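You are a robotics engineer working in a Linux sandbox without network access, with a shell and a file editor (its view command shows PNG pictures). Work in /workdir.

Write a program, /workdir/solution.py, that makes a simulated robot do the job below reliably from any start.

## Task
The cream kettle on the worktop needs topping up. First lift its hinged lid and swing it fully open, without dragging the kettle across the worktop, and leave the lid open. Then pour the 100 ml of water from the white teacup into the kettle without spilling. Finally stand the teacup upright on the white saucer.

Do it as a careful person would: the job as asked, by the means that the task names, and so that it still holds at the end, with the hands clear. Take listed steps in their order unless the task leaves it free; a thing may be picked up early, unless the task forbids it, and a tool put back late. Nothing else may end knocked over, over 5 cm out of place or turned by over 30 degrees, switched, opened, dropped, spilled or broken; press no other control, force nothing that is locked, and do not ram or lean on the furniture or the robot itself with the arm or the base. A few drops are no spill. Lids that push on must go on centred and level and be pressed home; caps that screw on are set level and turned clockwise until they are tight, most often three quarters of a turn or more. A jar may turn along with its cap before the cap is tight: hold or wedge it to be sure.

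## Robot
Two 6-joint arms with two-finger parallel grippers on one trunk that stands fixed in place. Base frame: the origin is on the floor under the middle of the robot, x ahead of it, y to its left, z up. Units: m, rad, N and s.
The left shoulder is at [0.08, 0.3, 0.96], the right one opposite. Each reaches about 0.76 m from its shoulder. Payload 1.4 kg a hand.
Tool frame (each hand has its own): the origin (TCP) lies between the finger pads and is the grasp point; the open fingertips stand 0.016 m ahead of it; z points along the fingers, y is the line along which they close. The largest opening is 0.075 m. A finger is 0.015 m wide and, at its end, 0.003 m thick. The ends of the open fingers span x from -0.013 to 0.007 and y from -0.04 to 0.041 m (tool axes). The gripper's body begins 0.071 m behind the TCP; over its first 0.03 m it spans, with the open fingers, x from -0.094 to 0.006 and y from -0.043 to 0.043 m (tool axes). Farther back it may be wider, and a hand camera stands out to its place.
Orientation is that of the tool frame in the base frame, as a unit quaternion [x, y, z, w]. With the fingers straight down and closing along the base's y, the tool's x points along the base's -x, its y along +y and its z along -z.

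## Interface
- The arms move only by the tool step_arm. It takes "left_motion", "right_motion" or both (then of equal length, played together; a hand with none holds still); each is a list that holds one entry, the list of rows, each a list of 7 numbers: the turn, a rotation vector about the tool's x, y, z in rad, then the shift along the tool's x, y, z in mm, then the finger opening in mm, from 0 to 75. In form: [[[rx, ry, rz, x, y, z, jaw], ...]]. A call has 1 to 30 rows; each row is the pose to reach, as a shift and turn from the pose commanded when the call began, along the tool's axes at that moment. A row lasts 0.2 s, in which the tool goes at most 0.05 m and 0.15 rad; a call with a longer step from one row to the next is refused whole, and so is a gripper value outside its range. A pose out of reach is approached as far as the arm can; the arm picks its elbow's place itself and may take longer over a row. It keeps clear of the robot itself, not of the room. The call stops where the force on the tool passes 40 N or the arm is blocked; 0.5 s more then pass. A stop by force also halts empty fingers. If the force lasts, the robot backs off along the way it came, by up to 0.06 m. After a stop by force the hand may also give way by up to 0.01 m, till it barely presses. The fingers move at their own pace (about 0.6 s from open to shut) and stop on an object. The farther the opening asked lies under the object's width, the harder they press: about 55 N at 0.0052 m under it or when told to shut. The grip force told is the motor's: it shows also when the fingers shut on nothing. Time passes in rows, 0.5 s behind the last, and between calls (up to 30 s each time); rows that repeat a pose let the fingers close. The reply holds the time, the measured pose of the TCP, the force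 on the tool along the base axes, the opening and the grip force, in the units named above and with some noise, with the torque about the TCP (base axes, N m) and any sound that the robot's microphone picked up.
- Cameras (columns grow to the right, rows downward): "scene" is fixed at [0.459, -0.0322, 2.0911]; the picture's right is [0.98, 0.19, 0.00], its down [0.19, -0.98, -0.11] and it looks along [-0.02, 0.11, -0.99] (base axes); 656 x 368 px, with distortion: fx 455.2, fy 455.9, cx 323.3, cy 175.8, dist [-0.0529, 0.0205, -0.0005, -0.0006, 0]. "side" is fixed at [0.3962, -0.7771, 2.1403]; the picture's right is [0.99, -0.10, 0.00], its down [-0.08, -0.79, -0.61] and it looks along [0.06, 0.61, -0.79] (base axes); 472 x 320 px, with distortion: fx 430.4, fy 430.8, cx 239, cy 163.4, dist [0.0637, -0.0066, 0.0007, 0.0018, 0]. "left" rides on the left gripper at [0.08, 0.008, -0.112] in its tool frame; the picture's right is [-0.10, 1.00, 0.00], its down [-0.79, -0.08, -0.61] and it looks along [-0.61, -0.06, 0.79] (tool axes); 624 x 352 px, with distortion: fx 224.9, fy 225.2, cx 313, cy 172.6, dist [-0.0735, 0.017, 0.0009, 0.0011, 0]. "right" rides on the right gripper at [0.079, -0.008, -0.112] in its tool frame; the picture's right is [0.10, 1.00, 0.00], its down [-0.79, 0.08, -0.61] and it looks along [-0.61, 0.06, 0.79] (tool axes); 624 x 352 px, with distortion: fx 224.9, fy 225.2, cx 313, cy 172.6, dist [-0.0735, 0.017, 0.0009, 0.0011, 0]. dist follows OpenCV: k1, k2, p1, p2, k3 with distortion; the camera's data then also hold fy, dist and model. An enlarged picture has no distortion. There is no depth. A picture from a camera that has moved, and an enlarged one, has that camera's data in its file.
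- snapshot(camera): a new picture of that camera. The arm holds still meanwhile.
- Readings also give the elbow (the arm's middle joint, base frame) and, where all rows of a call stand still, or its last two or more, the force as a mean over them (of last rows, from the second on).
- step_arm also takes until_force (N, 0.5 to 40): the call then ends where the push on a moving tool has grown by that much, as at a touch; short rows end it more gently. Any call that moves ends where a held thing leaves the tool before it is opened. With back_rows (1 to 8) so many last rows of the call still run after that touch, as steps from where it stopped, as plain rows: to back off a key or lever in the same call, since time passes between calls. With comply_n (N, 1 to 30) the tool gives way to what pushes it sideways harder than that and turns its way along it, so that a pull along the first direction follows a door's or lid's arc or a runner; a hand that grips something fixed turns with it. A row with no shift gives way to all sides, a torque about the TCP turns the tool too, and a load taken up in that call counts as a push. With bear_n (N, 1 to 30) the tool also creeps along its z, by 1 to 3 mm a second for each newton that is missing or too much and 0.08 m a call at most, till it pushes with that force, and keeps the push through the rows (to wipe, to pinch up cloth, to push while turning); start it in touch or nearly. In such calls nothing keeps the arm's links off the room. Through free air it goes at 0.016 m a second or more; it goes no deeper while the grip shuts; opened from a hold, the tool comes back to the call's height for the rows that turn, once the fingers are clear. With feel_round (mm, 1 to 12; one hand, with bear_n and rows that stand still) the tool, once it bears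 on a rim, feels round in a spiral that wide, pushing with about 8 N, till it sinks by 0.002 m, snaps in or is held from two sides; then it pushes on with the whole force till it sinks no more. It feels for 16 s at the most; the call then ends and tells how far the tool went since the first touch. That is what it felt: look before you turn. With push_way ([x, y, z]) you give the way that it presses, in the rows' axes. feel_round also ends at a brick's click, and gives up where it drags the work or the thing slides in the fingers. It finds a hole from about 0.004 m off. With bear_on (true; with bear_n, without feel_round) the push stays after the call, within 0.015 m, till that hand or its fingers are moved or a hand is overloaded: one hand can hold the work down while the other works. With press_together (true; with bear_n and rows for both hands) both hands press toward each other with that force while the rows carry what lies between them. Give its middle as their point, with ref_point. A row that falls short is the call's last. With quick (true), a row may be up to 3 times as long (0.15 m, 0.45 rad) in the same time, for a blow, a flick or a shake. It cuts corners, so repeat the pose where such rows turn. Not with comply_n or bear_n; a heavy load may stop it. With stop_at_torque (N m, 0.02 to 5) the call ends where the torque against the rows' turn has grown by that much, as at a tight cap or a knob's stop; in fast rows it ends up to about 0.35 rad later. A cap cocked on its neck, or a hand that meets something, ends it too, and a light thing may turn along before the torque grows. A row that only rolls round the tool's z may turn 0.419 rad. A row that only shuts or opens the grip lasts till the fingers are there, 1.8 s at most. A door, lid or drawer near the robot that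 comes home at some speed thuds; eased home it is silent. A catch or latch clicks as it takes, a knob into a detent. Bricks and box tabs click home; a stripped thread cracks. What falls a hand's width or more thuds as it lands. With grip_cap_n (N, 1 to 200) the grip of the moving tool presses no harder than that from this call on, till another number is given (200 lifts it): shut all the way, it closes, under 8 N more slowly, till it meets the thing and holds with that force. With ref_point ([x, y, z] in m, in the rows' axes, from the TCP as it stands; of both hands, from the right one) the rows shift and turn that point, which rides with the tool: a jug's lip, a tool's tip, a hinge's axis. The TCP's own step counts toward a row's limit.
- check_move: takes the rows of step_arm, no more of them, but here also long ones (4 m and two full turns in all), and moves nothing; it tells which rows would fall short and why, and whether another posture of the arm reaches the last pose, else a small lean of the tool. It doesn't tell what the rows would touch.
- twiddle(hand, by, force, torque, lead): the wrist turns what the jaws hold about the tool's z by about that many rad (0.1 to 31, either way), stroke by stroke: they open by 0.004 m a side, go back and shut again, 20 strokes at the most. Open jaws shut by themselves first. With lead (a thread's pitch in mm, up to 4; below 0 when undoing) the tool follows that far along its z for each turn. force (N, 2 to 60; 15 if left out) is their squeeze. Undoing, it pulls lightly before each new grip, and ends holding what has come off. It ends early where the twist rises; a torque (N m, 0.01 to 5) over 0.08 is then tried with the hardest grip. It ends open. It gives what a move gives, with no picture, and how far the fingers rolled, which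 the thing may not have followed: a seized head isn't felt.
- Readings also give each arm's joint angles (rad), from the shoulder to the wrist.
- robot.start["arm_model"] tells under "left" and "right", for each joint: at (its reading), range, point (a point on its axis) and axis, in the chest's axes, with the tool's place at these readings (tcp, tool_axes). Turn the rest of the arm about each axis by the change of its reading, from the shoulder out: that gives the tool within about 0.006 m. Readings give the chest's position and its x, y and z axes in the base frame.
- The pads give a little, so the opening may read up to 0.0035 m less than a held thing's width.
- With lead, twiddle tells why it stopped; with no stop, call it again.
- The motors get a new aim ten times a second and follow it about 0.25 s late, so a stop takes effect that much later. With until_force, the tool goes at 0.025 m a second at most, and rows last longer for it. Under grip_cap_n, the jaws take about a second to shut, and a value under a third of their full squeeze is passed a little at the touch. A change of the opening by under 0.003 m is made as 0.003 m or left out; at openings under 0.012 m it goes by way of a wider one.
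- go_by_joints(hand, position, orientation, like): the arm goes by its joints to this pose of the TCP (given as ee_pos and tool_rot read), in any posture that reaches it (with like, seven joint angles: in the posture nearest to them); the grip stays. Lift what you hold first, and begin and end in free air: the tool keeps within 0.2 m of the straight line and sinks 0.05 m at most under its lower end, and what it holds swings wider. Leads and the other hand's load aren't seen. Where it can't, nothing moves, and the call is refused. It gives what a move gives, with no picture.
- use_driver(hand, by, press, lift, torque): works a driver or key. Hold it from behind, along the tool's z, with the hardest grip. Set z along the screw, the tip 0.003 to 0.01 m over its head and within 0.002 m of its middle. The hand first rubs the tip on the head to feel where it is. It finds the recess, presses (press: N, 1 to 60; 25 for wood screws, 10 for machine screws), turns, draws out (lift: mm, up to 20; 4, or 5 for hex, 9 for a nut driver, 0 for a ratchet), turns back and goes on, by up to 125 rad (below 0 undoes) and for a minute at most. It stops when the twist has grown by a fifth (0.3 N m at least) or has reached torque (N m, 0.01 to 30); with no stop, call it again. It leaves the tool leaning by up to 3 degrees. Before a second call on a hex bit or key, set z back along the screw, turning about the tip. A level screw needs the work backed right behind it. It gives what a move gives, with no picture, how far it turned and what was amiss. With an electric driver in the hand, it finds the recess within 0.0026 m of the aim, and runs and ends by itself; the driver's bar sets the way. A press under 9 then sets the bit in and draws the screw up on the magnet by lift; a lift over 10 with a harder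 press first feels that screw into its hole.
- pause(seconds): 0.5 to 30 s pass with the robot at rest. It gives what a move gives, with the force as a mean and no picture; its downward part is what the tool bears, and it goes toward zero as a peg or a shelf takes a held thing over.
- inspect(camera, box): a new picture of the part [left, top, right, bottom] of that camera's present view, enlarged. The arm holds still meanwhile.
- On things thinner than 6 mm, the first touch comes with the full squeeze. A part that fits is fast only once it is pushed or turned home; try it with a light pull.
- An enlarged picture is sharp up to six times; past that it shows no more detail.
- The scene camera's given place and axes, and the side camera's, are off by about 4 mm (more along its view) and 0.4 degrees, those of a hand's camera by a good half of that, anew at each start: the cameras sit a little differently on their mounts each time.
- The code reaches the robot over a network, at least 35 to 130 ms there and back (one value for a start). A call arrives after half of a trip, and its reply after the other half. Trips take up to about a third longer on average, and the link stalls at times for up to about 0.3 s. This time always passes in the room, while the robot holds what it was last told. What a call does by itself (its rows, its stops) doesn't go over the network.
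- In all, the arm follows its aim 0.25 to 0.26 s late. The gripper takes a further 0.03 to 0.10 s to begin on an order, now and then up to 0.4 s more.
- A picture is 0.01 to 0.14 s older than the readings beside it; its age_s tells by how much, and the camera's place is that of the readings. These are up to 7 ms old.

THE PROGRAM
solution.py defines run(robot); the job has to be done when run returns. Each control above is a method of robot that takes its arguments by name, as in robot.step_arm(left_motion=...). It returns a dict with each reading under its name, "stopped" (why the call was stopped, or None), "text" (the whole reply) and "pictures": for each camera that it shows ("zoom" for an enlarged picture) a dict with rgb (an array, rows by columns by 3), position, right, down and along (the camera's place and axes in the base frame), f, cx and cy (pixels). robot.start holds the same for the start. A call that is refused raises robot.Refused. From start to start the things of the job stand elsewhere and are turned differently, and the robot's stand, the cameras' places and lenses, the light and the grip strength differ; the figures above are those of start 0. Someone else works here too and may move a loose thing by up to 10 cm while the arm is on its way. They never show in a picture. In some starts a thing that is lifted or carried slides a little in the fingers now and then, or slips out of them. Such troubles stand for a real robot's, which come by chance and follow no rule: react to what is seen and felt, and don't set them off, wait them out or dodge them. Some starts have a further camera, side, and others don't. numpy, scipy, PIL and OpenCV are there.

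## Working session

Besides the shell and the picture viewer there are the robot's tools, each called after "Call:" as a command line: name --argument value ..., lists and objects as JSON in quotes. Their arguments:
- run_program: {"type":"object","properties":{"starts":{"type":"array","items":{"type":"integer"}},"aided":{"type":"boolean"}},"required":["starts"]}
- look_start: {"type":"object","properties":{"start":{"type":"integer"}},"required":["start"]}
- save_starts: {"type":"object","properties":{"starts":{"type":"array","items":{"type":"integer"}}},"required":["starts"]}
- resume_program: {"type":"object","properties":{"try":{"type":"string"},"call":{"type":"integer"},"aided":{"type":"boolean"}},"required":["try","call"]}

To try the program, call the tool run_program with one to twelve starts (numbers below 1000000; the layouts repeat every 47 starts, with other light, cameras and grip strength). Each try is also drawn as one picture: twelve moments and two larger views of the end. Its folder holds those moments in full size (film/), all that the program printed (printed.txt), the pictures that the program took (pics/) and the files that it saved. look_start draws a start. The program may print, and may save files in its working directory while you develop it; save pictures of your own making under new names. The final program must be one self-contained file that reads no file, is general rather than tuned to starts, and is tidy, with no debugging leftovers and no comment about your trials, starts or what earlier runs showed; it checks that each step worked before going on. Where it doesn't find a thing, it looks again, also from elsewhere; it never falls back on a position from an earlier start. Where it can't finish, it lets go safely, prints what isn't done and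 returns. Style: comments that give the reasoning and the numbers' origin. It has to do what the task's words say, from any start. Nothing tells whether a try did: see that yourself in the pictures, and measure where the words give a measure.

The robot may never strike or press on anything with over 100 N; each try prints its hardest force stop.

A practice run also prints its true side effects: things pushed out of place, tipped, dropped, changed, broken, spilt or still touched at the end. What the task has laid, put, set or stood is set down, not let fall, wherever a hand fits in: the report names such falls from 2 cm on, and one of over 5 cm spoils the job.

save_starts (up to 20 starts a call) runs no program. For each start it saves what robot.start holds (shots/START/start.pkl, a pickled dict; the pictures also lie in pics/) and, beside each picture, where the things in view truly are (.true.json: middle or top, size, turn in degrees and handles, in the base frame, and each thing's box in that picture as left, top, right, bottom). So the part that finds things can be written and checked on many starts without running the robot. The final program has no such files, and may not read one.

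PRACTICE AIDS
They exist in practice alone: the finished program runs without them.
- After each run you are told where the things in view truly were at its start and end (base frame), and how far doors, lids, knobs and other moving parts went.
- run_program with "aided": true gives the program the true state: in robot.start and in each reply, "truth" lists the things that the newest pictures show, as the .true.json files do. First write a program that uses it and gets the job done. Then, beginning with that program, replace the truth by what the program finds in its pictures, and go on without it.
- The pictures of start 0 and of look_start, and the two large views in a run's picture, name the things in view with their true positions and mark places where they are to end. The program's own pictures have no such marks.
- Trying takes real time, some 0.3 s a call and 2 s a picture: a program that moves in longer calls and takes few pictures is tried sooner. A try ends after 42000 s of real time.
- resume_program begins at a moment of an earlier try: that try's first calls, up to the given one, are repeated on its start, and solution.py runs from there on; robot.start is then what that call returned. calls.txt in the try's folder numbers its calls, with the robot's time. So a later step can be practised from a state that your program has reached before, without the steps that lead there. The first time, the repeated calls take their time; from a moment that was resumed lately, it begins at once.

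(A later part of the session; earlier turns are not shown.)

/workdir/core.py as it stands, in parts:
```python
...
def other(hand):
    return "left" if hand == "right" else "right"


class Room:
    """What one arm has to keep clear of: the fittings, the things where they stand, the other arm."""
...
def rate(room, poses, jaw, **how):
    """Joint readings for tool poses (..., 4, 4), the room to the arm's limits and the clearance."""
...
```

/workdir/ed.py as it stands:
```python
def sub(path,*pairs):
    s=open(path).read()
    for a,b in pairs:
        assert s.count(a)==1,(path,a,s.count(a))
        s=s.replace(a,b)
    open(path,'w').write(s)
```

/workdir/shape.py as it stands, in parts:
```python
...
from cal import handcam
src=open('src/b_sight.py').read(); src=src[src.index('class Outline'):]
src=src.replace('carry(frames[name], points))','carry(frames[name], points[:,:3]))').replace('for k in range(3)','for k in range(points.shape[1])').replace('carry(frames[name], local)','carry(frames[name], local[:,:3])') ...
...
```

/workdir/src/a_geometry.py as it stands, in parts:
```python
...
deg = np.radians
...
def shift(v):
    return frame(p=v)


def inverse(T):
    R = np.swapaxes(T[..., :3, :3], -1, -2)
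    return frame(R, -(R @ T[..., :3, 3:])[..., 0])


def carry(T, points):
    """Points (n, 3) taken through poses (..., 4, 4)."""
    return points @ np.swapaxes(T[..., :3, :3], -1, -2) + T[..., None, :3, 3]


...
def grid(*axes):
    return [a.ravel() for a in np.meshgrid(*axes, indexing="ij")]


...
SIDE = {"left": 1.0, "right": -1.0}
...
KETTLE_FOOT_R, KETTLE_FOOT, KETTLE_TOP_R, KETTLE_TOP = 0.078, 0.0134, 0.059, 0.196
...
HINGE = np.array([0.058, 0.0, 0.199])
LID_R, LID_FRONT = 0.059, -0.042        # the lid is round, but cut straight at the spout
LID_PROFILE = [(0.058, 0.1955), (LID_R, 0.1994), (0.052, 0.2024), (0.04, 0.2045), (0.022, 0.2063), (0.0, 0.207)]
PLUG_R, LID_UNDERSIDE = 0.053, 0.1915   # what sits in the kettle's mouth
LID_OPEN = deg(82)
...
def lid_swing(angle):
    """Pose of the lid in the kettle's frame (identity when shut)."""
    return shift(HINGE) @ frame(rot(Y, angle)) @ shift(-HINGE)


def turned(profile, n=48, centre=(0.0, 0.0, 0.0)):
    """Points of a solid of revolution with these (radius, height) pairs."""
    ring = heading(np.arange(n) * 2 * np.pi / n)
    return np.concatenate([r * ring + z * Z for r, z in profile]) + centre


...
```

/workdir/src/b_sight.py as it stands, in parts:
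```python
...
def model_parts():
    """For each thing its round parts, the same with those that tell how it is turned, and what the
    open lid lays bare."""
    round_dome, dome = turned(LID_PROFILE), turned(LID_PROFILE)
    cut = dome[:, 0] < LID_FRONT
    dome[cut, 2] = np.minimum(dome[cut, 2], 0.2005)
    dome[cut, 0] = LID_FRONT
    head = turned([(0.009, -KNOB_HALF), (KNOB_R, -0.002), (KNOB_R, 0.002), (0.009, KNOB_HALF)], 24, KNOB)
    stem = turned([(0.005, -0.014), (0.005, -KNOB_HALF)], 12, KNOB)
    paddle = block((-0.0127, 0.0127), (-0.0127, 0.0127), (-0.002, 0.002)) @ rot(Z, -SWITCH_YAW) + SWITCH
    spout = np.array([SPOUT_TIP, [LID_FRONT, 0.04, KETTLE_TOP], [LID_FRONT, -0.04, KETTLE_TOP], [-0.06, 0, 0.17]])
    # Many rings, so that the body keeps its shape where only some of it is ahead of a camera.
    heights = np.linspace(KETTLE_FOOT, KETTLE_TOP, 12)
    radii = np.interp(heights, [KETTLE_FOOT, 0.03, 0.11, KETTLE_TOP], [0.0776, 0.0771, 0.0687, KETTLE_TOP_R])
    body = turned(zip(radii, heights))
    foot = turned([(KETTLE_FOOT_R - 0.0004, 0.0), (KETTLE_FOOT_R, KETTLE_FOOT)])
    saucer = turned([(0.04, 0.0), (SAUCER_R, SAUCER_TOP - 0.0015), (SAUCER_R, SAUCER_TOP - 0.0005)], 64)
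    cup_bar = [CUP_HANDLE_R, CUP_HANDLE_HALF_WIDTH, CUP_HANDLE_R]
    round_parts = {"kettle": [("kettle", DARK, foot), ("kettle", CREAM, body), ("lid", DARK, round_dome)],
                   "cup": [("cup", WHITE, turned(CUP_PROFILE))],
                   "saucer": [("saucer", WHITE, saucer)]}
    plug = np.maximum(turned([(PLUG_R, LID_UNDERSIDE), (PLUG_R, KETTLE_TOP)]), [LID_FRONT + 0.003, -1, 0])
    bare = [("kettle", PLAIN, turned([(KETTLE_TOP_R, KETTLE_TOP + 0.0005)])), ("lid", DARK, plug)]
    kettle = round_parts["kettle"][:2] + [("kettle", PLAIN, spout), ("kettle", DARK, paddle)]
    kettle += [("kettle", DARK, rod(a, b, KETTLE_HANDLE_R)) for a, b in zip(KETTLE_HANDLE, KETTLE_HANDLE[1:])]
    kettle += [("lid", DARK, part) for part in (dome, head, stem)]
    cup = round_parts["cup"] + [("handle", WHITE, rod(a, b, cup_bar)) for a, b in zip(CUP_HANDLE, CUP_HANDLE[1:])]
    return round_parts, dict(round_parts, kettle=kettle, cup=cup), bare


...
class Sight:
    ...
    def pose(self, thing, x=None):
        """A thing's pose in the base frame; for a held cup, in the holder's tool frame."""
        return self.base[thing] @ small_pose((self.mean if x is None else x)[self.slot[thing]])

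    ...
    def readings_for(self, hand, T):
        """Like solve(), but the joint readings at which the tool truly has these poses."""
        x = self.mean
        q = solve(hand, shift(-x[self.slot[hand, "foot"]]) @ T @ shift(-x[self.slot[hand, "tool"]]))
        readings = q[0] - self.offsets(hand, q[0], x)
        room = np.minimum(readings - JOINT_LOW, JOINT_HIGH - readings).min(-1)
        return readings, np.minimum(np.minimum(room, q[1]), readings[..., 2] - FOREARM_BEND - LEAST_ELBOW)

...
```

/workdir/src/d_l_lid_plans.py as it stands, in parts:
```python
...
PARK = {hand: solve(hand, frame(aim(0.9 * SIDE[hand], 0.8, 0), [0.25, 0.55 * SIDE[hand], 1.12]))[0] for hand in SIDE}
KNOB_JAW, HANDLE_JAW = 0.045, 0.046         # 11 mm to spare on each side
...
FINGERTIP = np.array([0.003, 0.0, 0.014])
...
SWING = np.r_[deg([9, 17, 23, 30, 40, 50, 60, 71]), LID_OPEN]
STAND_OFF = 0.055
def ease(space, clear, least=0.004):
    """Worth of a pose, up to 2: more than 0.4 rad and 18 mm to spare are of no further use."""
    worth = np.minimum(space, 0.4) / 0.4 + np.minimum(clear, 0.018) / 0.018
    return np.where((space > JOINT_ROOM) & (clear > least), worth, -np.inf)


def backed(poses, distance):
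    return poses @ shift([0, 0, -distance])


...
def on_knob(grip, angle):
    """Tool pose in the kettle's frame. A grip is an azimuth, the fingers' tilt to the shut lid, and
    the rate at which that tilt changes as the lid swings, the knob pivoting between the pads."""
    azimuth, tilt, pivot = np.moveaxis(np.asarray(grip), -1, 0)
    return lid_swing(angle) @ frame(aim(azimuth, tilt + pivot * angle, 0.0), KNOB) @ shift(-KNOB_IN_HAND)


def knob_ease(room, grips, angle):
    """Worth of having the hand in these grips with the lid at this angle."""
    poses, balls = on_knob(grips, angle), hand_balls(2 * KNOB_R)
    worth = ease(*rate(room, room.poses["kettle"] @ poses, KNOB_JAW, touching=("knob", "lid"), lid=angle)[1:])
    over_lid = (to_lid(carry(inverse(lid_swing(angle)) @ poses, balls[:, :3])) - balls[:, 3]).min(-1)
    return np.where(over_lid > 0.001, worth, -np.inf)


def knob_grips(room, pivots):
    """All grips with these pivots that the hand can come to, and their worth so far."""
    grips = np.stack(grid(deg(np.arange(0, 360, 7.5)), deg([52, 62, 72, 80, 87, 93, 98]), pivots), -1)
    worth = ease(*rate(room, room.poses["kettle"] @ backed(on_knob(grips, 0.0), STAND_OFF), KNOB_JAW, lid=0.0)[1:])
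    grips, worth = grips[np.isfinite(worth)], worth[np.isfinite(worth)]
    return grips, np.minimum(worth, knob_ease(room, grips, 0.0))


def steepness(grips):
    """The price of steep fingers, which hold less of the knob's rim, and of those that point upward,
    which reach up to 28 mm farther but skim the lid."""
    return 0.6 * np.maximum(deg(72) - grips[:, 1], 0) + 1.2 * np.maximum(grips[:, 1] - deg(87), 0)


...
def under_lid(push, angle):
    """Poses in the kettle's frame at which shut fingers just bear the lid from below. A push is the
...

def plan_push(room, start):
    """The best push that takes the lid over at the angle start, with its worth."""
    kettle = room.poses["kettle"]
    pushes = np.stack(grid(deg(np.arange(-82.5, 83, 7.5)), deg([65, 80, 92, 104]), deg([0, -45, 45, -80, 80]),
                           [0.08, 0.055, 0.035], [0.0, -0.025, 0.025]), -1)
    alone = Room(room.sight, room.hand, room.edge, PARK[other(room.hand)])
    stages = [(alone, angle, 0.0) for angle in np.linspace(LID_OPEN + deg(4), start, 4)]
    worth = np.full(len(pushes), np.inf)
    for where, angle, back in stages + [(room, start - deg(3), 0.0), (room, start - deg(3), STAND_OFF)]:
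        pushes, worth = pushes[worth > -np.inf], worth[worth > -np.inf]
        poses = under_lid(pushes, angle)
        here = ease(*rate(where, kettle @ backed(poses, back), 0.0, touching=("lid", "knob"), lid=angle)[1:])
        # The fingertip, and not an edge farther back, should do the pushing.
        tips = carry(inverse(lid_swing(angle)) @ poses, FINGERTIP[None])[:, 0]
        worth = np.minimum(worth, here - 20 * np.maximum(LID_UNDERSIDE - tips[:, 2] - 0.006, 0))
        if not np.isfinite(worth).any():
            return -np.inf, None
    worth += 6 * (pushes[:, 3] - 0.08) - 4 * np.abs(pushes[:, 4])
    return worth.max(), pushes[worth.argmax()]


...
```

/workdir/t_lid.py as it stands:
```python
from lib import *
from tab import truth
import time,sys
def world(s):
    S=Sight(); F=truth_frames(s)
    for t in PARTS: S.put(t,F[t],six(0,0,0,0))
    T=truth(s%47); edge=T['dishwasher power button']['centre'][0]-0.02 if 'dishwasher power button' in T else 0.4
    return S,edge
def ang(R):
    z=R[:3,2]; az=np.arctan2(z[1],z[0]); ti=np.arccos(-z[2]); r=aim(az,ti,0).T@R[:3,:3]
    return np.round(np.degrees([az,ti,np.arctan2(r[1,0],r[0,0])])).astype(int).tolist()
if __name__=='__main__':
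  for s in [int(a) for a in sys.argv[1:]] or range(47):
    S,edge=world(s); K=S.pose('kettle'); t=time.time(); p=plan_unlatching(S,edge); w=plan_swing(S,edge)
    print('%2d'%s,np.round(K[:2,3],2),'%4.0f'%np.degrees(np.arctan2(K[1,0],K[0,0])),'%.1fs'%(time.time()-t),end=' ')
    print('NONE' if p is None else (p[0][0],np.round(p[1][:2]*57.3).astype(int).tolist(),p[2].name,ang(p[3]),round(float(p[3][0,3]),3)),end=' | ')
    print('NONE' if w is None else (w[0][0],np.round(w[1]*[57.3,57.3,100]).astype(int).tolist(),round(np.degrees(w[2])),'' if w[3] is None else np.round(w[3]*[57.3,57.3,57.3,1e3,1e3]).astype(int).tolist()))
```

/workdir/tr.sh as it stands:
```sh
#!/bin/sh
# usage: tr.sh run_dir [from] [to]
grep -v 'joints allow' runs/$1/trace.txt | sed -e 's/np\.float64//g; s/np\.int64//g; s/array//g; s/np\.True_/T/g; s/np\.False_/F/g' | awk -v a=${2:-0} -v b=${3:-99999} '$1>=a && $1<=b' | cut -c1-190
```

View /tmp/m.png

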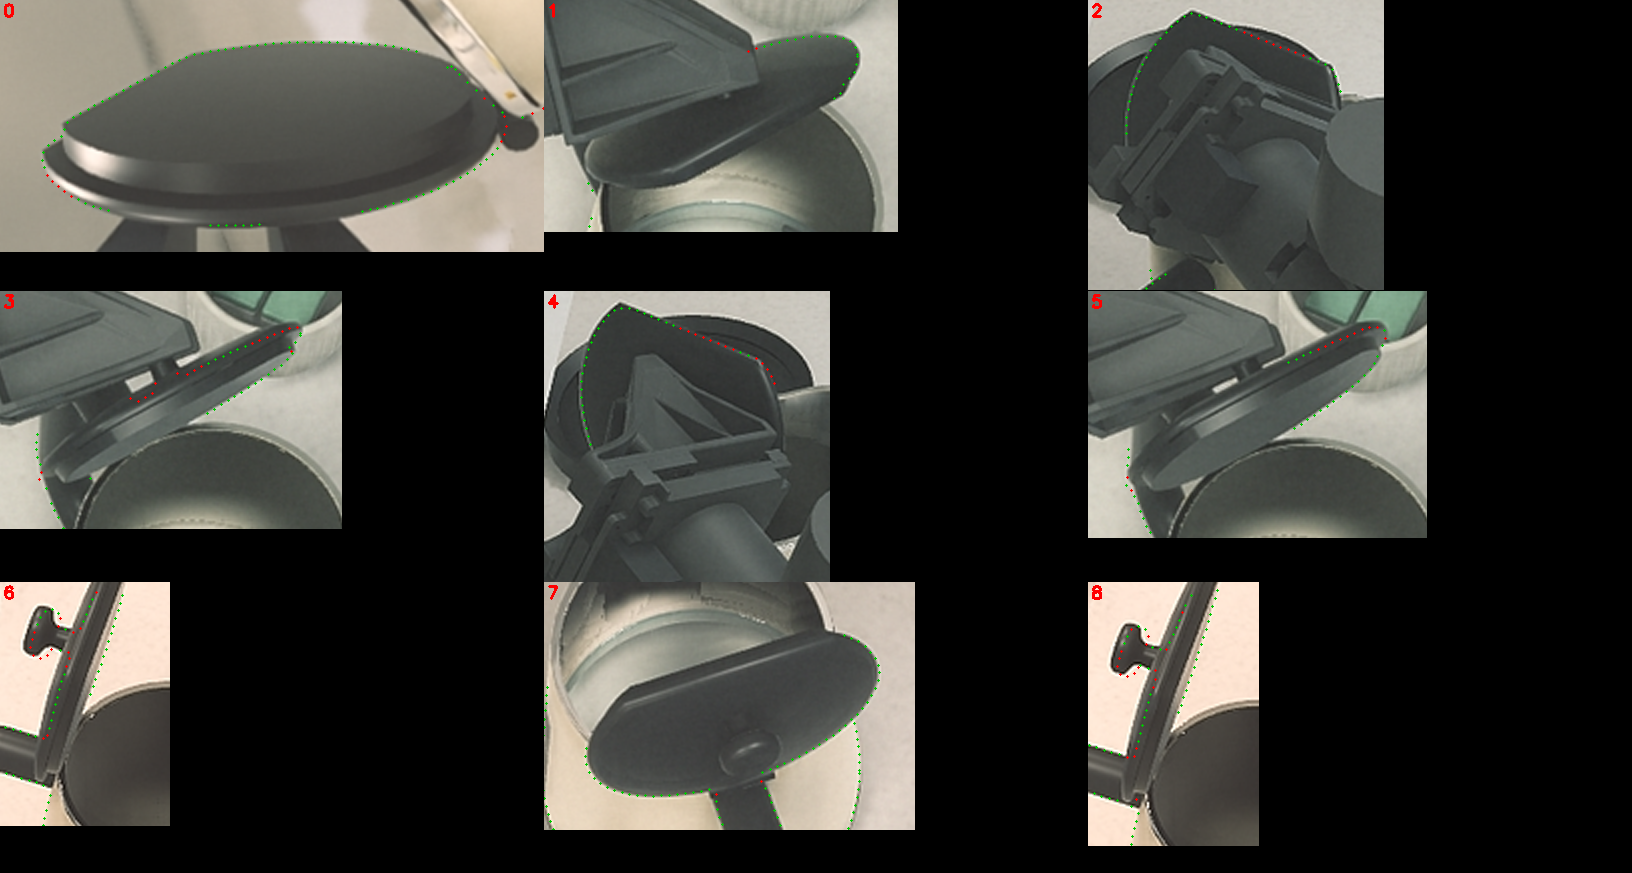

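```bash
cd /workdir && cat src/c_room.py | sed -n 1,150p; cat t_far.py all.sh; cat lib.py
```

```text
# ---------------------------------------------------------------------------- clearances

def hand_balls(jaw):
    """The hand as balls (x, y, z, radius) in its tool frame; the fingers' balls come first."""
    fingers = []
    for z, back, thick in ((0.0145, -0.008, 0.003), (0.005, -0.019, 0.006), (-0.008, -0.032, 0.010),
                           (-0.026, -0.05, 0.015), (-0.043, -0.075, 0.021), (-0.055, -0.094, 0.025)):
        r = thick / 2
        for x in np.linspace(back + r, 0.006 - r, 3 if z > -0.03 else 4):
            fingers += [(x, s * (jaw / 2 + r), z, r) for s in (1, -1)]
    rail = [(x, y, -0.074, 0.014) for x in (-0.082, -0.044, -0.006) for y in (-0.032, 0.0, 0.032)]
    motors = [(-0.044, 0, z, 0.033) for z in (-0.1, -0.135, -0.166)] + [(-0.08, 0, -0.097, 0.018)]
    camera = [(0.087, 0, -0.12, 0.019)] + [(x, 0, -0.12, 0.009) for x in (0.0, 0.02, 0.04, 0.06)]
    return np.array(fingers + rail + motors + camera)


def cup_balls():
    """The cup as balls (x, y, z, radius) in its own frame."""
    wall = turned([(r - 0.003, np.clip(z, 0.003, CUP_TOP - 0.003)) for r, z in CUP_PROFILE[::2] + CUP_PROFILE[-1:]], 14)
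    return np.r_[np.c_[wall, np.full(len(wall), 0.003)], np.c_[CUP_HANDLE, np.full(len(CUP_HANDLE), 0.006)]]


CUP_BALLS = cup_balls()


def arm_balls(joints, axis):
    """Centres and radii of balls that cover the links, from what forward() gives."""
    mix = np.array([[0.5, 0.5, 0, 0], [0, 1, 0, 0], [0, 0.75, 0.25, 0], [0, 0.5, 0.5, 0], [0, 0.25, 0.75, 0],
                    [0, 0, 1, 0], [0, 0, 0, 1]])
    centres = mix @ joints
    centres[..., -1, :] += 0.05 * axis      # the last wrist motor stands out along its axis
    return centres, np.array([0.045, 0.06, 0.06, 0.052, 0.045, 0.046, 0.04])


def to_bars(points, corners):
    """Distance from points to a chain of straight bars."""
    distance = np.inf
    for a, b in zip(corners, corners[1:]):
        share = np.clip((points - a) @ (b - a) / ((b - a) @ (b - a)), 0, 1)
        distance = np.minimum(distance, np.linalg.norm(points - a - share[..., None] * (b - a), axis=-1))
    return distance


def to_corner(a, b):
    """Distance to the region where both a and b are negative."""
    return np.hypot(np.maximum(a, 0), np.maximum(b, 0)) + np.minimum(np.maximum(a, b), 0)


def to_kettle(p):
    r, z = np.hypot(p[..., 0], p[..., 1]), p[..., 2]
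    wall = np.interp(z, [0.03, KETTLE_TOP], [KETTLE_FOOT_R, KETTLE_TOP_R])
    spout = to_corner(to_bars(p, np.array([[-0.045, 0, 0.16], [-0.066, 0, 0.197]])) - 0.018, z - SPOUT_TIP[2])
    return np.minimum.reduce([to_corner(r - wall, z - KETTLE_TOP), spout,
                              to_bars(p, KETTLE_HANDLE[[0, 1, 3, 4, 6, 7]]) - KETTLE_HANDLE_R - 0.002,
                              to_bars(p, np.array([SWITCH * [0.6, 0.6, 1], SWITCH])) - 0.025])


def to_lid(p):
    r = np.hypot(p[..., 0], p[..., 1])
    top = np.interp(r, *np.array(LID_PROFILE[:0:-1]).T)
    return to_corner(np.maximum(r - LID_R, LID_FRONT - p[..., 0]), np.maximum(p[..., 2] - top, LID_UNDERSIDE - p[..., 2]))


def to_knob(p):
    p = p - KNOB
    return to_corner(np.hypot(p[..., 0], p[..., 1]) - KNOB_R, np.abs(p[..., 2] + 0.005) - KNOB_HALF - 0.005)


def to_cup(p):
    wall = np.interp(p[..., 2], *np.array(CUP_PROFILE).T[::-1])
    return to_corner(np.hypot(p[..., 0], p[..., 1]) - wall, np.maximum(p[..., 2] - CUP_TOP, -p[..., 2]))


def to_cup_handle(p):
    return to_bars(p, CUP_HANDLE[[0, 1, 2, 3, 5]]) - CUP_HANDLE_HALF_WIDTH


def to_saucer(p):
    return to_corner(np.hypot(p[..., 0], p[..., 1]) - SAUCER_R, p[..., 2] - SAUCER_TOP)


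def to_hand(p, jaw):
    """The same shape as hand_balls(), with the gap between the fingers counted as solid."""
    x, y, z = p[..., 0], np.abs(p[..., 1]), p[..., 2]
    side = np.maximum(np.maximum(x - 0.007, -0.096 - x), (1.237 * (z - 0.0145) - 0.008 - x) / 1.59)
    fingers = to_corner(np.maximum(side, np.maximum(z - 0.017, -0.088 - z)),
                        y - jaw / 2 - np.clip(0.003 + 0.317 * (0.0145 - z), 0.003, 0.026))
    rail = to_corner(np.abs(x + 0.044) - 0.052, to_corner(y - 0.046, np.abs(z + 0.074) - 0.014))
    return np.minimum.reduce([fingers, rail, to_bars(p, np.array([[-0.044, 0, -0.1], [-0.044, 0, -0.166]])) - 0.035,
                              to_bars(p, CAMERA_STALK) - 0.019])


def other(hand):
    return "left" if hand == "right" else "right"


class Room:
    """What one arm has to keep clear of: the fittings, the things where they stand, the other arm."""

    # The fittings were measured in the fixed cameras' pictures, from the worktop's front edge:
    # the wall cupboard's handles begin 0.25 m behind it at a height of 1.45 m, bottles stand from
    # 0.46 m behind it, the kettle's base (23 mm high) from 0.19 m behind it on the right, and the
    # coffee machine from 0.23 m behind it and well right of the saucer.

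    def __init__(self, sight, hand, edge, other_joints, other_jaw=JAW_OPEN, lid=None):
        self.sight, self.hand, self.edge = sight, hand, edge
        tool, self.other_links, axis = sight.arm(other(hand), other_joints)
        self.into_other, self.other_jaw = inverse(tool), other_jaw
        self.other_motor = self.other_links[-1] + 0.05 * axis
        self.poses = {thing: sight.pose(thing) for thing in sight.base if thing != "cup" or not sight.holder}
        self.lid = sight.lid if lid is None else lid

    def distance(self, points, skip=(), lid=None):
        """Distance from points (..., n, 3) to the nearest obstacle not named in skip."""
        x, y, z = np.moveaxis(points, -1, 0)
        found = [to_corner(self.edge + 0.24 - x, 1.445 - z), self.edge + 0.46 - x,
                 np.hypot(x, y) - 0.07, to_bars(points, self.other_links) - 0.055,
                 np.linalg.norm(points - self.other_motor, axis=-1) - 0.04,
                 to_hand(carry(self.into_other, points), self.other_jaw)]
        if "worktop" not in skip:
            found.append(to_corner(self.edge - 0.015 - x, z - WORKTOP))
        if "base" not in skip:
            found.append(to_corner(np.maximum(self.edge + 0.18 - x, y + 0.12), z - WORKTOP - 0.025))
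        local = {thing: carry(inverse(pose), points) for thing, pose in self.poses.items()}
        if "kettle" in local:
            on_lid = carry(inverse(lid_swing(self.lid if lid is None else lid)), local["kettle"])
            found += [measure(p) for name, measure, p in (("kettle", to_kettle, local["kettle"]), ("lid", to_lid, on_lid),
                                                          ("knob", to_knob, on_lid)) if name not in skip]
        if "cup" in local:
            found += [measure(local["cup"]) for name, measure in (("cup", to_cup), ("cup handle", to_cup_handle))
                      if name not in skip]
        if "saucer" in local:
            found.append(to_corner(self.edge + 0.22 - x, np.maximum(y - self.poses["saucer"][1, 3] + 0.19, z - 1.2)))
            if "saucer" not in skip:
                found.append(to_saucer(local["saucer"]))
        return np.minimum.reduce(found)

    def clearance(self, q, jaw, touching=(), cup=None, resting=(), lid=None):
        """Least clearance of the arm at joint readings q (..., 6). The fingers may be at the things
        named in touching. cup is a held cup's pose in the tool frame; it may be at those in resting."""
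        tool, joints, axis = self.sight.arm(self.hand, q)
        balls = hand_balls(jaw)
        fingers = np.abs(balls[:, 1]) >= jaw / 2 + balls[:, 3] - 1e-9
        fingers &= balls[:, 2] > -0.05
        centres, radii = arm_balls(joints, axis)
        groups = [(carry(tool, balls[fingers, :3]), balls[fingers, 3], touching),
                  (np.concatenate([carry(tool, balls[~fingers, :3]), centres], -2), np.r_[balls[~fingers, 3], radii], ())]
        if cup is not None:
from t_lid import *
for s in [int(a) for a in sys.argv[1:]]:
  o='%2d'%s
  for dx in (0,0.012,0.024):
    S,edge=world(s); S.base['kettle']=shift([dx,0,dx/2])@S.base['kettle']; K=S.pose('kettle'); p=plan_unlatching(S,edge); w=plan_swing(S,edge)
    o+=' | '+('NONE' if p is None else '%s%d/%d-%s%d'%(p[0][0],*np.round(p[1][:2]*57.3),p[2].name[0],ang(p[3])[1]))
    o+=' '+('NONE' if w is None else '%s%d/%d>%d'%(w[0][0],*np.round(w[1][:2]*57.3),round(np.degrees(w[2]))))
  print(o,np.round(K[:2,3],2),'%4.0f'%np.degrees(np.arctan2(K[1,0],K[0,0])),flush=True)
export OMP_NUM_THREADS=1 OPENBLAS_NUM_THREADS=1
(python $1 $(seq 0 2 46) > /tmp/a.txt 2>&1 & python $1 $(seq 1 2 46) > /tmp/b.txt 2>&1; wait); cat /tmp/a.txt /tmp/b.txt | sort -n
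import glob,pickle
for _f in sorted(glob.glob('/workdir/src/[a-y]_*.py')): exec(compile(open(_f).read(),_f,'exec'))
from mont import mont
def loadr(n,s): return pickle.load(open(f'/workdir/runs/{n:03d}_start{s}/log.pkl','rb'))
def mkpic(e):
    r=e['read']; P=Picture(e['cam'],e['pic'],{h:np.delete(r[h+'_joint angles'],2) for h in SIDE},{h:r[h+'_width'] for h in SIDE}); P.rgb=e['pic']['rgb']; return P
def truth_frames(s):
    from tab import truth
    t=truth(s%47); k=t['kettle lid']; yaw=np.arctan2(-k['axis'][0],k['axis'][1]); yaw=deg(t['kettle']['yaw'])
    K=standing(*k['centre'][:2],yaw); cy=deg(t['teacup']['yaw']); c=np.array(t['teacup']['centre'])-0.013*heading(cy)
    return {'kettle':K,'lid':K,'cup':standing(c[0],c[1],cy),'saucer':standing(*t['saucer']['centre'][:2])}
def draw(P,cam,frames,o,s=1,ok=None):
    im=cv2.resize(P.rgb,None,fx=s,fy=s,interpolation=cv2.INTER_CUBIC) if s!=1 else P.rgb.copy()
    uv=P.pixels(cam,o.points(frames))[0]
    for i,(u,v) in enumerate(uv):
        c=(255,0,0) if ok is not None and not ok[i] else (0,200,0)
        x,y=int(round((u+.5)*s-.5)),int(round((v+.5)*s-.5))
        if 0<=x<im.shape[1]-1 and 0<=y<im.shape[0]-1: im[y:y+(2 if s>1 else 1),x:x+2]=c
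    return im
```

```bash
cd /workdir && cat ed.py; cat t_lid.py; cat > /tmp/e1.py <<'EOF'
import sys; sys.path.insert(0,'/workdir')
from ed import sub
sub('src/a_geometry.py',
("LID_PROFILE = [(0.058, 0.1955), (LID_R, 0.1994),","LID_PROFILE = [(0.058, 0.1965), (LID_R, 0.201),"),
("(0.052, 0.2024), (0.04, 0.2045)","(0.052, 0.2027), (0.04, 0.2047)"),
("PLUG_R, LID_UNDERSIDE = 0.053, 0.1915   # what sits in the kettle's mouth","PLUG_R, PLUG_ENDS, LID_UNDERSIDE = 0.052, (-0.039, 0.045), 0.194     # what sits in the kettle's mouth"))
sub('src/b_sight.py',
("    plug = np.maximum(turned([(PLUG_R, LID_UNDERSIDE), (PLUG_R, KETTLE_TOP)]), [LID_FRONT + 0.003, -1, 0])\n",
 "    plug = turned([(PLUG_R, LID_UNDERSIDE), (PLUG_R, HINGE[2])])\n    plug[:, 0] = np.clip(plug[:, 0], *PLUG_ENDS)\n"))
s=open('src/d_l_lid_plans.py').read()
a=s.index('def plan_push('); 
s=s[:a]+'''def rated_pushes(room, start, end):
    """The pushes that can take the lid over at the angle start and on to end, best first, with their worth."""
    kettle = room.poses["kettle"]
    pushes = np.stack(grid(deg(np.arange(-82.5, 83, 7.5)), deg([65, 80, 92, 104]), deg([0, -45, 45, -80, 80]),
                           [0.08, 0.055, 0.035], [0.0, -0.025, 0.025]), -1)
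    alone = Room(room.sight, room.hand, room.edge, PARK[other(room.hand)])
    stages = [(alone, angle, 0.0) for angle in np.linspace(end + deg(2), start, 4)]
    worth = np.full(len(pushes), np.inf)
    for where, angle, back in stages + [(room, start - deg(3), 0.0), (room, start - deg(3), STAND_OFF)]:
        poses = under_lid(pushes, angle)
        here = ease(*rate(where, kettle @ backed(poses, back), 0.0, touching=("lid", "knob"), lid=angle)[1:])
        # The fingertip, and not an edge farther back, should do the pushing.
        tips = carry(inverse(lid_swing(angle)) @ poses, FINGERTIP[None])[:, 0]
        worth = np.minimum(worth, here - 20 * np.maximum(LID_UNDERSIDE - tips[:, 2] - 0.006, 0))
        pushes, worth = pushes[np.isfinite(worth)], worth[np.isfinite(worth)]
        if not len(pushes):
            return []
    worth += 6 * (pushes[:, 3] - 0.08) - 4 * np.abs(pushes[:, 4])
    return [(worth[i], pushes[i]) for i in np.argsort(-worth)]


def plan_pushes(room, start, relay):
    """The worth of the best way for the room's hand to go on from the angle start, and its pushes with
    the angles at which they end. In a relay it only props the lid, till the other hand is under it too."""
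    if not relay:
        return next(((worth, [(push, LID_OPEN)]) for worth, push in rated_pushes(room, start, LID_OPEN)), (-np.inf, []))
    end, ways = start + deg(8), []
    props = [(worth, prop) for worth, prop in rated_pushes(room, start, end) if prop[3] == 0.08 and prop[4] * SIDE[room.hand] < 0]
    for worth, prop in props[:3]:
        q = room.sight.readings_for(room.hand, room.poses["kettle"] @ under_lid(prop, end))[0]
        value, rest = plan_pushes(Room(room.sight, other(room.hand), room.edge, q, 0.0), end, False)
        ways.append((min(worth, value), [(prop, end)] + rest))
    return max(ways, key=lambda way: way[0], default=(-np.inf, []))


def plan_swing(sight, edge):
    """The best hand and grip to swing the freed lid, how far they get, and the pushes for the rest."""
    kettle, options = sight.pose("kettle"), []
    for hand in SIDE:
        room = Room(sight, hand, edge, PARK[other(hand)])
        grips, worth = knob_grips(room, np.r_[np.arange(-1.2, 0.1, 0.15), 0.15, 0.35, 0.6])
        for angle in SWING:
            grips, worth = grips[np.isfinite(worth)], worth[np.isfinite(worth)]
            worth = np.minimum(worth, knob_ease(room, grips, angle))
            # Going all the way is worth most; a pivoting grip is less sure.
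            total = worth + (2.5 if angle == LID_OPEN else 2.5 * min(angle, 0.7)) - steepness(grips)
            total -= 0.35 * np.abs(grips[:, 2]) * angle
            for azimuth in np.unique(grips[np.isfinite(total), 0]) if angle > deg(15) else ():
                i = np.argmax(np.where(grips[:, 0] == azimuth, total, -np.inf))
                options.append((total[i], hand, grips[i], angle))

    best, plan = -np.inf, None
    for relay in (False, True):
        for worth, hand, grip, reach in sorted(options, key=lambda option: -option[0])[:8 if relay else 30]:
            if worth <= best:
                break
            pushes = []
            if reach < LID_OPEN:
                q = sight.readings_for(hand, kettle @ on_knob(grip, reach))[0]
                value, pushes = plan_pushes(Room(sight, other(hand), edge, q, KNOB_JAW), reach, relay)
                worth += (value - 2.0) / 2
            if worth > best:
                best, plan = worth, (hand, grip, reach, pushes)
        if plan:
            return plan
'''
open('src/d_l_lid_plans.py','w').write(s)
EOF
python /tmp/e1.py; cat > t_tmp.py <<'EOF'
from t_lid import *
import time
for s in [int(a) for a in sys.argv[1:]]:
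  for dx in (0,0.012,0.024):
    S,edge=world(s); S.base['kettle']=shift([dx,0,dx/2])@S.base['kettle']; K=S.pose('kettle'); t=time.time(); w=plan_swing(S,edge)
    print(s,dx,np.round(K[:2,3],2),'%4.0f'%np.degrees(np.arctan2(K[1,0],K[0,0])),w and (w[0],np.round(w[1]*[57.3,57.3,1],2),round(np.degrees(w[2])),[(np.round(p*[57.3,57.3,57.3,1000,1000]),round(np.degrees(e))) for p,e in w[3]]),'%.0fs'%(time.time()-t),flush=True)
EOF
export OMP_NUM_THREADS=1; python t_tmp.py 34 1 27 & python t_tmp.py 29 41 28; wait
```

```text
def sub(path,*pairs):
    s=open(path).read()
    for a,b in pairs:
        assert s.count(a)==1,(path,a,s.count(a))
        s=s.replace(a,b)
    open(path,'w').write(s)
from lib import *
from tab import truth
import time,sys
def world(s):
    S=Sight(); F=truth_frames(s)
    for t in PARTS: S.put(t,F[t],six(0,0,0,0))
    T=truth(s%47); edge=T['dishwasher power button']['centre'][0]-0.02 if 'dishwasher power button' in T else 0.4
    return S,edge
def ang(R):
    z=R[:3,2]; az=np.arctan2(z[1],z[0]); ti=np.arccos(-z[2]); r=aim(az,ti,0).T@R[:3,:3]
    return np.round(np.degrees([az,ti,np.arctan2(r[1,0],r[0,0])])).astype(int).tolist()
if __name__=='__main__':
  for s in [int(a) for a in sys.argv[1:]] or range(47):
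    S,edge=world(s); K=S.pose('kettle'); t=time.time(); p=plan_unlatching(S,edge); w=plan_swing(S,edge)
    print('%2d'%s,np.round(K[:2,3],2),'%4.0f'%np.degrees(np.arctan2(K[1,0],K[0,0])),'%.1fs'%(time.time()-t),end=' ')
    print('NONE' if p is None else (p[0][0],np.round(p[1][:2]*57.3).astype(int).tolist(),p[2].name,ang(p[3]),round(float(p[3][0,3]),3)),end=' | ')
    print('NONE' if w is None else (w[0][0],np.round(w[1]*[57.3,57.3,100]).astype(int).tolist(),round(np.degrees(w[2])),'' if w[3] is None else np.round(w[3]*[57.3,57.3,57.3,1e3,1e3]).astype(int).tolist()))
29 0 [0.67 0.07]   15 ('left', array([337.52,  87.01,   0.6 ]), 23, [(array([ 38., 104., -80.,  80., -25.]), 82)]) 1s
29 0.012 [0.68 0.07]   15 ('left', array([315.02,  87.01,   0.6 ]), 23, [(array([ 45.,  80., -80.,  80.,  25.]), 31), (array([-45.,  92., -80.,  55.,  25.]), 82)]) 3s
34 0 [0.68 0.05]   27 ('left', array([300.02,  87.01,   0.35]), 23, [(array([ 30.,  80., -80.,  80.,  25.]), 31), (array([-60.,  92., -80.,  80.,  25.]), 82)]) 5s
29 0.024 [0.69 0.07]   15 None 2s
41 0 [0.57 0.05]   -2 ('left', array([3.3752e+02, 8.7010e+01, 1.5000e-01]), 30, [(array([ 60.,  80., -80.,  80.,   0.]), 82)]) 1s
41 0.012 [0.58 0.05]   -2 ('left', array([ 0.  , 87.01,  0.6 ]), 30, [(array([ 75.,  92., -80.,  80., -25.]), 82)]) 2s
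34 0.012 [0.7  0.05]   27 ('left', array([300.02,  87.01,   0.6 ]), 23, [(array([ 0., 80., 80., 80., 25.]), 31), (array([-68.,  92., -80.,  80.,  25.]), 82)]) 4s
41 0.024 [0.59 0.05]   -2 ('left', array([ 0.  , 87.01,  0.6 ]), 30, [(array([ 75.,  92., -80.,  80., -25.]), 82)]) 1s
28 0 [ 0.59 -0.01]   -3 ('right', array([ 7.5 , 87.01,  0.6 ]), 30, [(array([-68.,  92.,  80.,  80.,  25.]), 82)]) 1s
34 0.024 [0.71 0.05]   27 ('left', array([300.02,  87.01,   0.6 ]), 23, [(array([-8., 92., 80., 80., 25.]), 31), (array([-68., 104., -80.,  80.,  25.]), 82)]) 2s
1 0 [0.59 0.01]   11 ('right', array([ 7.5 , 87.01,  0.6 ]), 30, [(array([-68.,  92.,  80.,  80.,  25.]), 82)]) 1s
28 0.012 [ 0.6  -0.01]   -3 ('right', array([45.  , 87.01,  0.35]), 30, [(array([-38.,  80.,  80.,  80.,   0.]), 82)]) 3s
1 0.012 [0.6  0.01]   11 ('left', array([315.02,  87.01,   0.35]), 30, [(array([ 38.,  80., -80.,  80.,   0.]), 82)]) 2s
1 0.024 [0.62 0.01]   11 ('right', array([ 7.5 , 87.01,  0.6 ]), 23, [(array([-60.,  92.,  80.,  80.,  25.]), 82)]) 3s
28 0.024 [ 0.61 -0.01]   -3 ('right', array([22.5 , 87.01,  0.6 ]), 30, [(array([-68.,  92.,  80.,  80.,  25.]), 82)]) 4s
27 0 [ 0.63 -0.01]   29 ('left', array([270.02,  80.01,   0.35]), 40, [(array([ 38.,  92., -80.,  80.,   0.]), 82)]) 1s
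27 0.012 [ 0.64 -0.01]   29 ('left', array([292.52,  87.01,   0.35]), 30, [(array([ 38.,  92., -80.,  80.,   0.]), 82)]) 2s
27 0.024 [ 0.65 -0.01]   29 ('right', array([ 0.  , 93.01,  0.6 ]), 23, [(array([-75.,  92.,  80.,  80.,  25.]), 82)]) 2s
```

```bash
cd /workdir && cat t_str.py; sed -n 150,185p src/c_room.py; ./tr.sh 047_start8 | grep -E 'plan|work_catch|knob w|RAISED|!' | cut -c1-140 | head -50
```

```text
from t_lid import *
def leadq(hand,q,force,at,torque=(0,0,0)):
    tool, nudged = forward(hand, q)[0], forward(hand, q + 1e-6 * np.eye(6))[0]
    slopes = np.c_[nudged[:, :3, 3] - tool[:3, 3], to_vector(nudged[:, :3, :3] @ tool[:3, :3].T)] / 1e-6
    l=slopes @ np.r_[force, torque + np.cross(tool[:3, :3] @ at, force)] / JOINT_STIFFNESS
    return l,(l@slopes)[:3]*1000
if __name__=='__main__':
  for s in [int(a) for a in sys.argv[1:]]:
    S,edge=world(s); K=S.pose('kettle'); p=plan_unlatching(S,edge)
    o='%2d %s %4.0f '%(s,np.round(K[:2,3],2),np.degrees(np.arctan2(K[1,0],K[0,0])))
    if p is None: print(o,'NONE'); continue
    h,g,hold,pose,_=p; q=solve(h,K@on_knob(g,0))[0]; l,c=leadq(h,q,Z,KNOB_IN_HAND)
    T=K@pose; q2=solve(other(h),T)[0]; l2,c2=leadq(other(h),q2,K[:3,:3]@hold.force,carry(inverse(pose),hold.through[None])[0])
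    print(o,h[0],np.round(g[:2]*57.3).astype(int),'pull %.0f j%d %.1f'%(.44/np.abs(l).max(),np.abs(l).argmax(),c[2]),hold.name,ang(pose),'press %.0f j%d'%(.44/np.abs(l2).max(),np.abs(l2).argmax()),flush=True)
        if cup is not None:
            groups.append((carry(tool @ cup, CUP_BALLS[:, :3]), CUP_BALLS[:, 3], resting))
        least = np.minimum.reduce([(self.distance(p, skip, lid) - r).min(-1) for p, r, skip in groups])
        # The camera on its stalk can reach the arm's own links when the wrist is folded.
        lens = carry(tool, CAMERA_STALK[1:])
        return np.minimum(least, (np.linalg.norm(centres[..., :6, :] - lens, axis=-1) - radii[:6]).min(-1) - 0.01)


def between(a, b, count):
    """Poses on the straight way from a to b."""
    share = np.linspace(0, 1, count)[:, None]
    turn = to_vector(b[:3, :3] @ a[:3, :3].T)
    return frame(from_vector(share * turn) @ a[:3, :3], a[:3, 3] + share * (b[:3, 3] - a[:3, 3]))


def gap(a, b):
    """Distance and angle between poses."""
    cosine = ((a[..., :3, :3] * b[..., :3, :3]).sum((-1, -2)) - 1) / 2
    return np.linalg.norm(a[..., :3, 3] - b[..., :3, 3], axis=-1), np.arccos(np.clip(cosine, -1, 1))


def rate(room, poses, jaw, **how):
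    """Joint readings for tool poses (..., 4, 4), the room to the arm's limits and the clearance."""
    q, space = room.sight.readings_for(room.hand, poses)
    clear = np.full(space.shape, -1.0)
    within = space > 0
    if within.any():
        clear[within] = room.clearance(q[within], jaw, **how)
    return q, space, clear


TRAVEL_GAP = 0.03       # sought on the way: about twice the worst error of tracking and calibration
JOINT_ROOM = 0.04       # kept to the joints' ends, for corrections
JOINT_WEIGHTS = np.array([0.5, 0.5, 0.4, 0.22, 0.2, 0.12])     # m that the hand moves for 1 rad, roughly


 26    plan ('right', ([90., 80.,  0.]), 'spout', ([ 0.959,  0.257, -0.122]))
 60    knob w23 a0.7 [-12  -5 220] [-80  -3 202] roll -0 TRUE lid -0.0 piv [0.659, -0.164, 1.109] tilt 0 yaw -76.0
 60    work_catch right
 62     knob w23 a1.9 [-13  -5 222] [-81  -4 202] roll 1 TRUE lid 0.1 piv [0.659, -0.163, 1.109] tilt 0 yaw -76.0
 64     knob w23 a1.8 [-13  -5 222] [-81  -4 202] roll 2 TRUE lid 0.1 piv [0.659, -0.163, 1.109] tilt 0 yaw -76.0
 66     knob w22 a1.4 [-15  -5 222] [-81  -4 201] roll 3 TRUE lid 0.1 piv [0.659, -0.163, 1.109] tilt 0 yaw -76.0
 68     knob w22 a3.1 [-13  -5 223] [-81  -4 201] roll 5 TRUE lid 0.1 piv [0.659, -0.163, 1.109] tilt 0 yaw -76.0
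 70     knob w22 a2.9 [-14  -4 224] [-82  -4 203] roll 7 TRUE lid 0.1 piv [0.66, -0.163, 1.109] tilt 0 yaw -76.0
 72     knob w22 a2.7 [-15  -4 224] [-82  -5 201] roll 9 TRUE lid 0.0 piv [0.66, -0.161, 1.109] tilt 0 yaw -75.0
 74     knob w22 a2.7 [-13  -4 223] [-82  -6 201] roll 11 TRUE lid 0.0 piv [0.661, -0.161, 1.109] tilt 0 yaw -75.0
 76     knob w22 a2.8 [-15  -4 224] [-82  -5 201] roll 12 TRUE lid 0.0 piv [0.661, -0.161, 1.109] tilt 0 yaw -75.0
 78     knob w22 a2.5 [-15  -4 223] [-82  -5 202] roll 12 TRUE lid 0.0 piv [0.661, -0.161, 1.109] tilt 0 yaw -75.0
 80     knob w22 a2.5 [-15  -4 223] [-82  -5 202] roll 13 TRUE lid 0.0 piv [0.662, -0.161, 1.109] tilt 0 yaw -74.0
 82     knob w22 a3.0 [-13  -3 223] [-82  -5 201] roll 13 TRUE lid 0.0 piv [0.662, -0.161, 1.109] tilt 0 yaw -74.0
 84     knob w22 a2.2 [-15  -4 223] [-82  -5 203] roll 13 TRUE lid 0.0 piv [0.662, -0.161, 1.109] tilt 0 yaw -74.0
 86     knob w22 a2.5 [-16  -4 224] [-84  -4 201] roll 13 TRUE lid 0.0 piv [0.662, -0.161, 1.109] tilt 0 yaw -74.0
 96   plan ('right', ([120.009,  80.006,  -0.   ]), '82', None)
112   knob w22 a1.7 [-11  -4 222] [-727 -230  206] roll -0 TRUE lid 0.0 piv [0.661, -0.16, 1.109] tilt 0 yaw -74.0
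114   knob w22 a4.3 [ -5  -3 223] [-727 -230  206] roll 16 TRUE lid 0.1 piv [0.662, -0.16, 1.109] tilt 0 yaw -74.0
114   RAISED Setback("the lid's catch still holds")
121    plan ('right', ([90., 80.,  0.]), 'spout', ([ 0.959,  0.257, -0.122]))
148    knob w23 a1.1 [-14  -4 221] [-80  -3 201] roll -0 TRUE lid -0.0 piv [0.662, -0.16, 1.109] tilt 0 yaw -74.0
148    work_catch right
150     knob w23 a3.0 [-13  -3 223] [-80  -3 200] roll 1 TRUE lid 0.1 piv [0.662, -0.16, 1.109] tilt 0 yaw -74.0
152     knob w23 a2.2 [-14  -3 223] [-80  -3 201] roll 2 TRUE lid 0.1 piv [0.662, -0.16, 1.109] tilt 0 yaw -74.0
154     knob w23 a3.4 [-13  -3 224] [-80  -2 200] roll 3 TRUE lid 0.1 piv [0.662, -0.16, 1.109] tilt 0 yaw -74.0
156     knob w22 a3.3 [-11  -3 223] [-79  -2 201] roll 5 TRUE lid 0.1 piv [0.662, -0.161, 1.109] tilt 0 yaw -74.0
158     knob w22 a2.6 [-14  -3 223] [-79  -2 200] roll 6 TRUE lid 0.1 piv [0.663, -0.161, 1.109] tilt 0 yaw -74.0
160     knob w22 a2.9 [-13  -2 223] [-79  -2 201] roll 8 TRUE lid 0.1 piv [0.663, -0.161, 1.109] tilt 0 yaw -74.0
162     knob w22 a3.8 [-13  -2 224] [-79  -1 201] roll 10 TRUE lid 0.1 piv [0.663, -0.161, 1.109] tilt 0 yaw -74.0
164     knob w22 a4.4 [-13  -2 225] [-79  -1 200] roll 13 TRUE lid 0.0 piv [0.664, -0.161, 1.109] tilt 0 yaw -74.0
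166     knob w22 a3.8 [-13  -2 224] [-80  -1 201] roll 13 TRUE lid 0.0 piv [0.664, -0.161, 1.109] tilt 0 yaw -74.0
168     knob w22 a3.9 [-13  -2 225] [-78  -2 201] roll 13 TRUE lid 0.0 piv [0.664, -0.161, 1.109] tilt 0 yaw -74.0
169        ! ['stopped in row 13 (right hand): the held thing left the tool; the commanded pose is now the measured one']
169     RAISED Setback('the arm stopped (stopped in row 13 (right hand): the held thing left the tool; the commanded pose is now the measure
169    RAISED Setback('the arm stopped (stopped in row 13 (right hand): the held thing left the tool; the commanded pose is now the measured
169   RAISED Setback('the arm stopped (stopped in row 13 (right hand): the held thing left the tool; the commanded pose is now the measured 
179   plan ('right', ([120.009,  80.006,  -0.   ]), '82', None)
197   knob w22 a1.2 [-10  -3 221] [-746 -168  208] roll 1 TRUE lid 2.9 piv [0.671, -0.159, 1.109] tilt 0 yaw -70.0
199   knob w22 a16.4 [ -2  -3 238] [-746 -168  207] roll 14 TRUE lid 17.1 piv [0.671, -0.159, 1.109] tilt 0 yaw -70.0
201   knob w22 a84.3 [ 71   0 268] [-746 -169  208] roll 61 TRUE lid 82.0 piv [0.673, -0.157, 1.109] tilt 0 yaw -68.0
```

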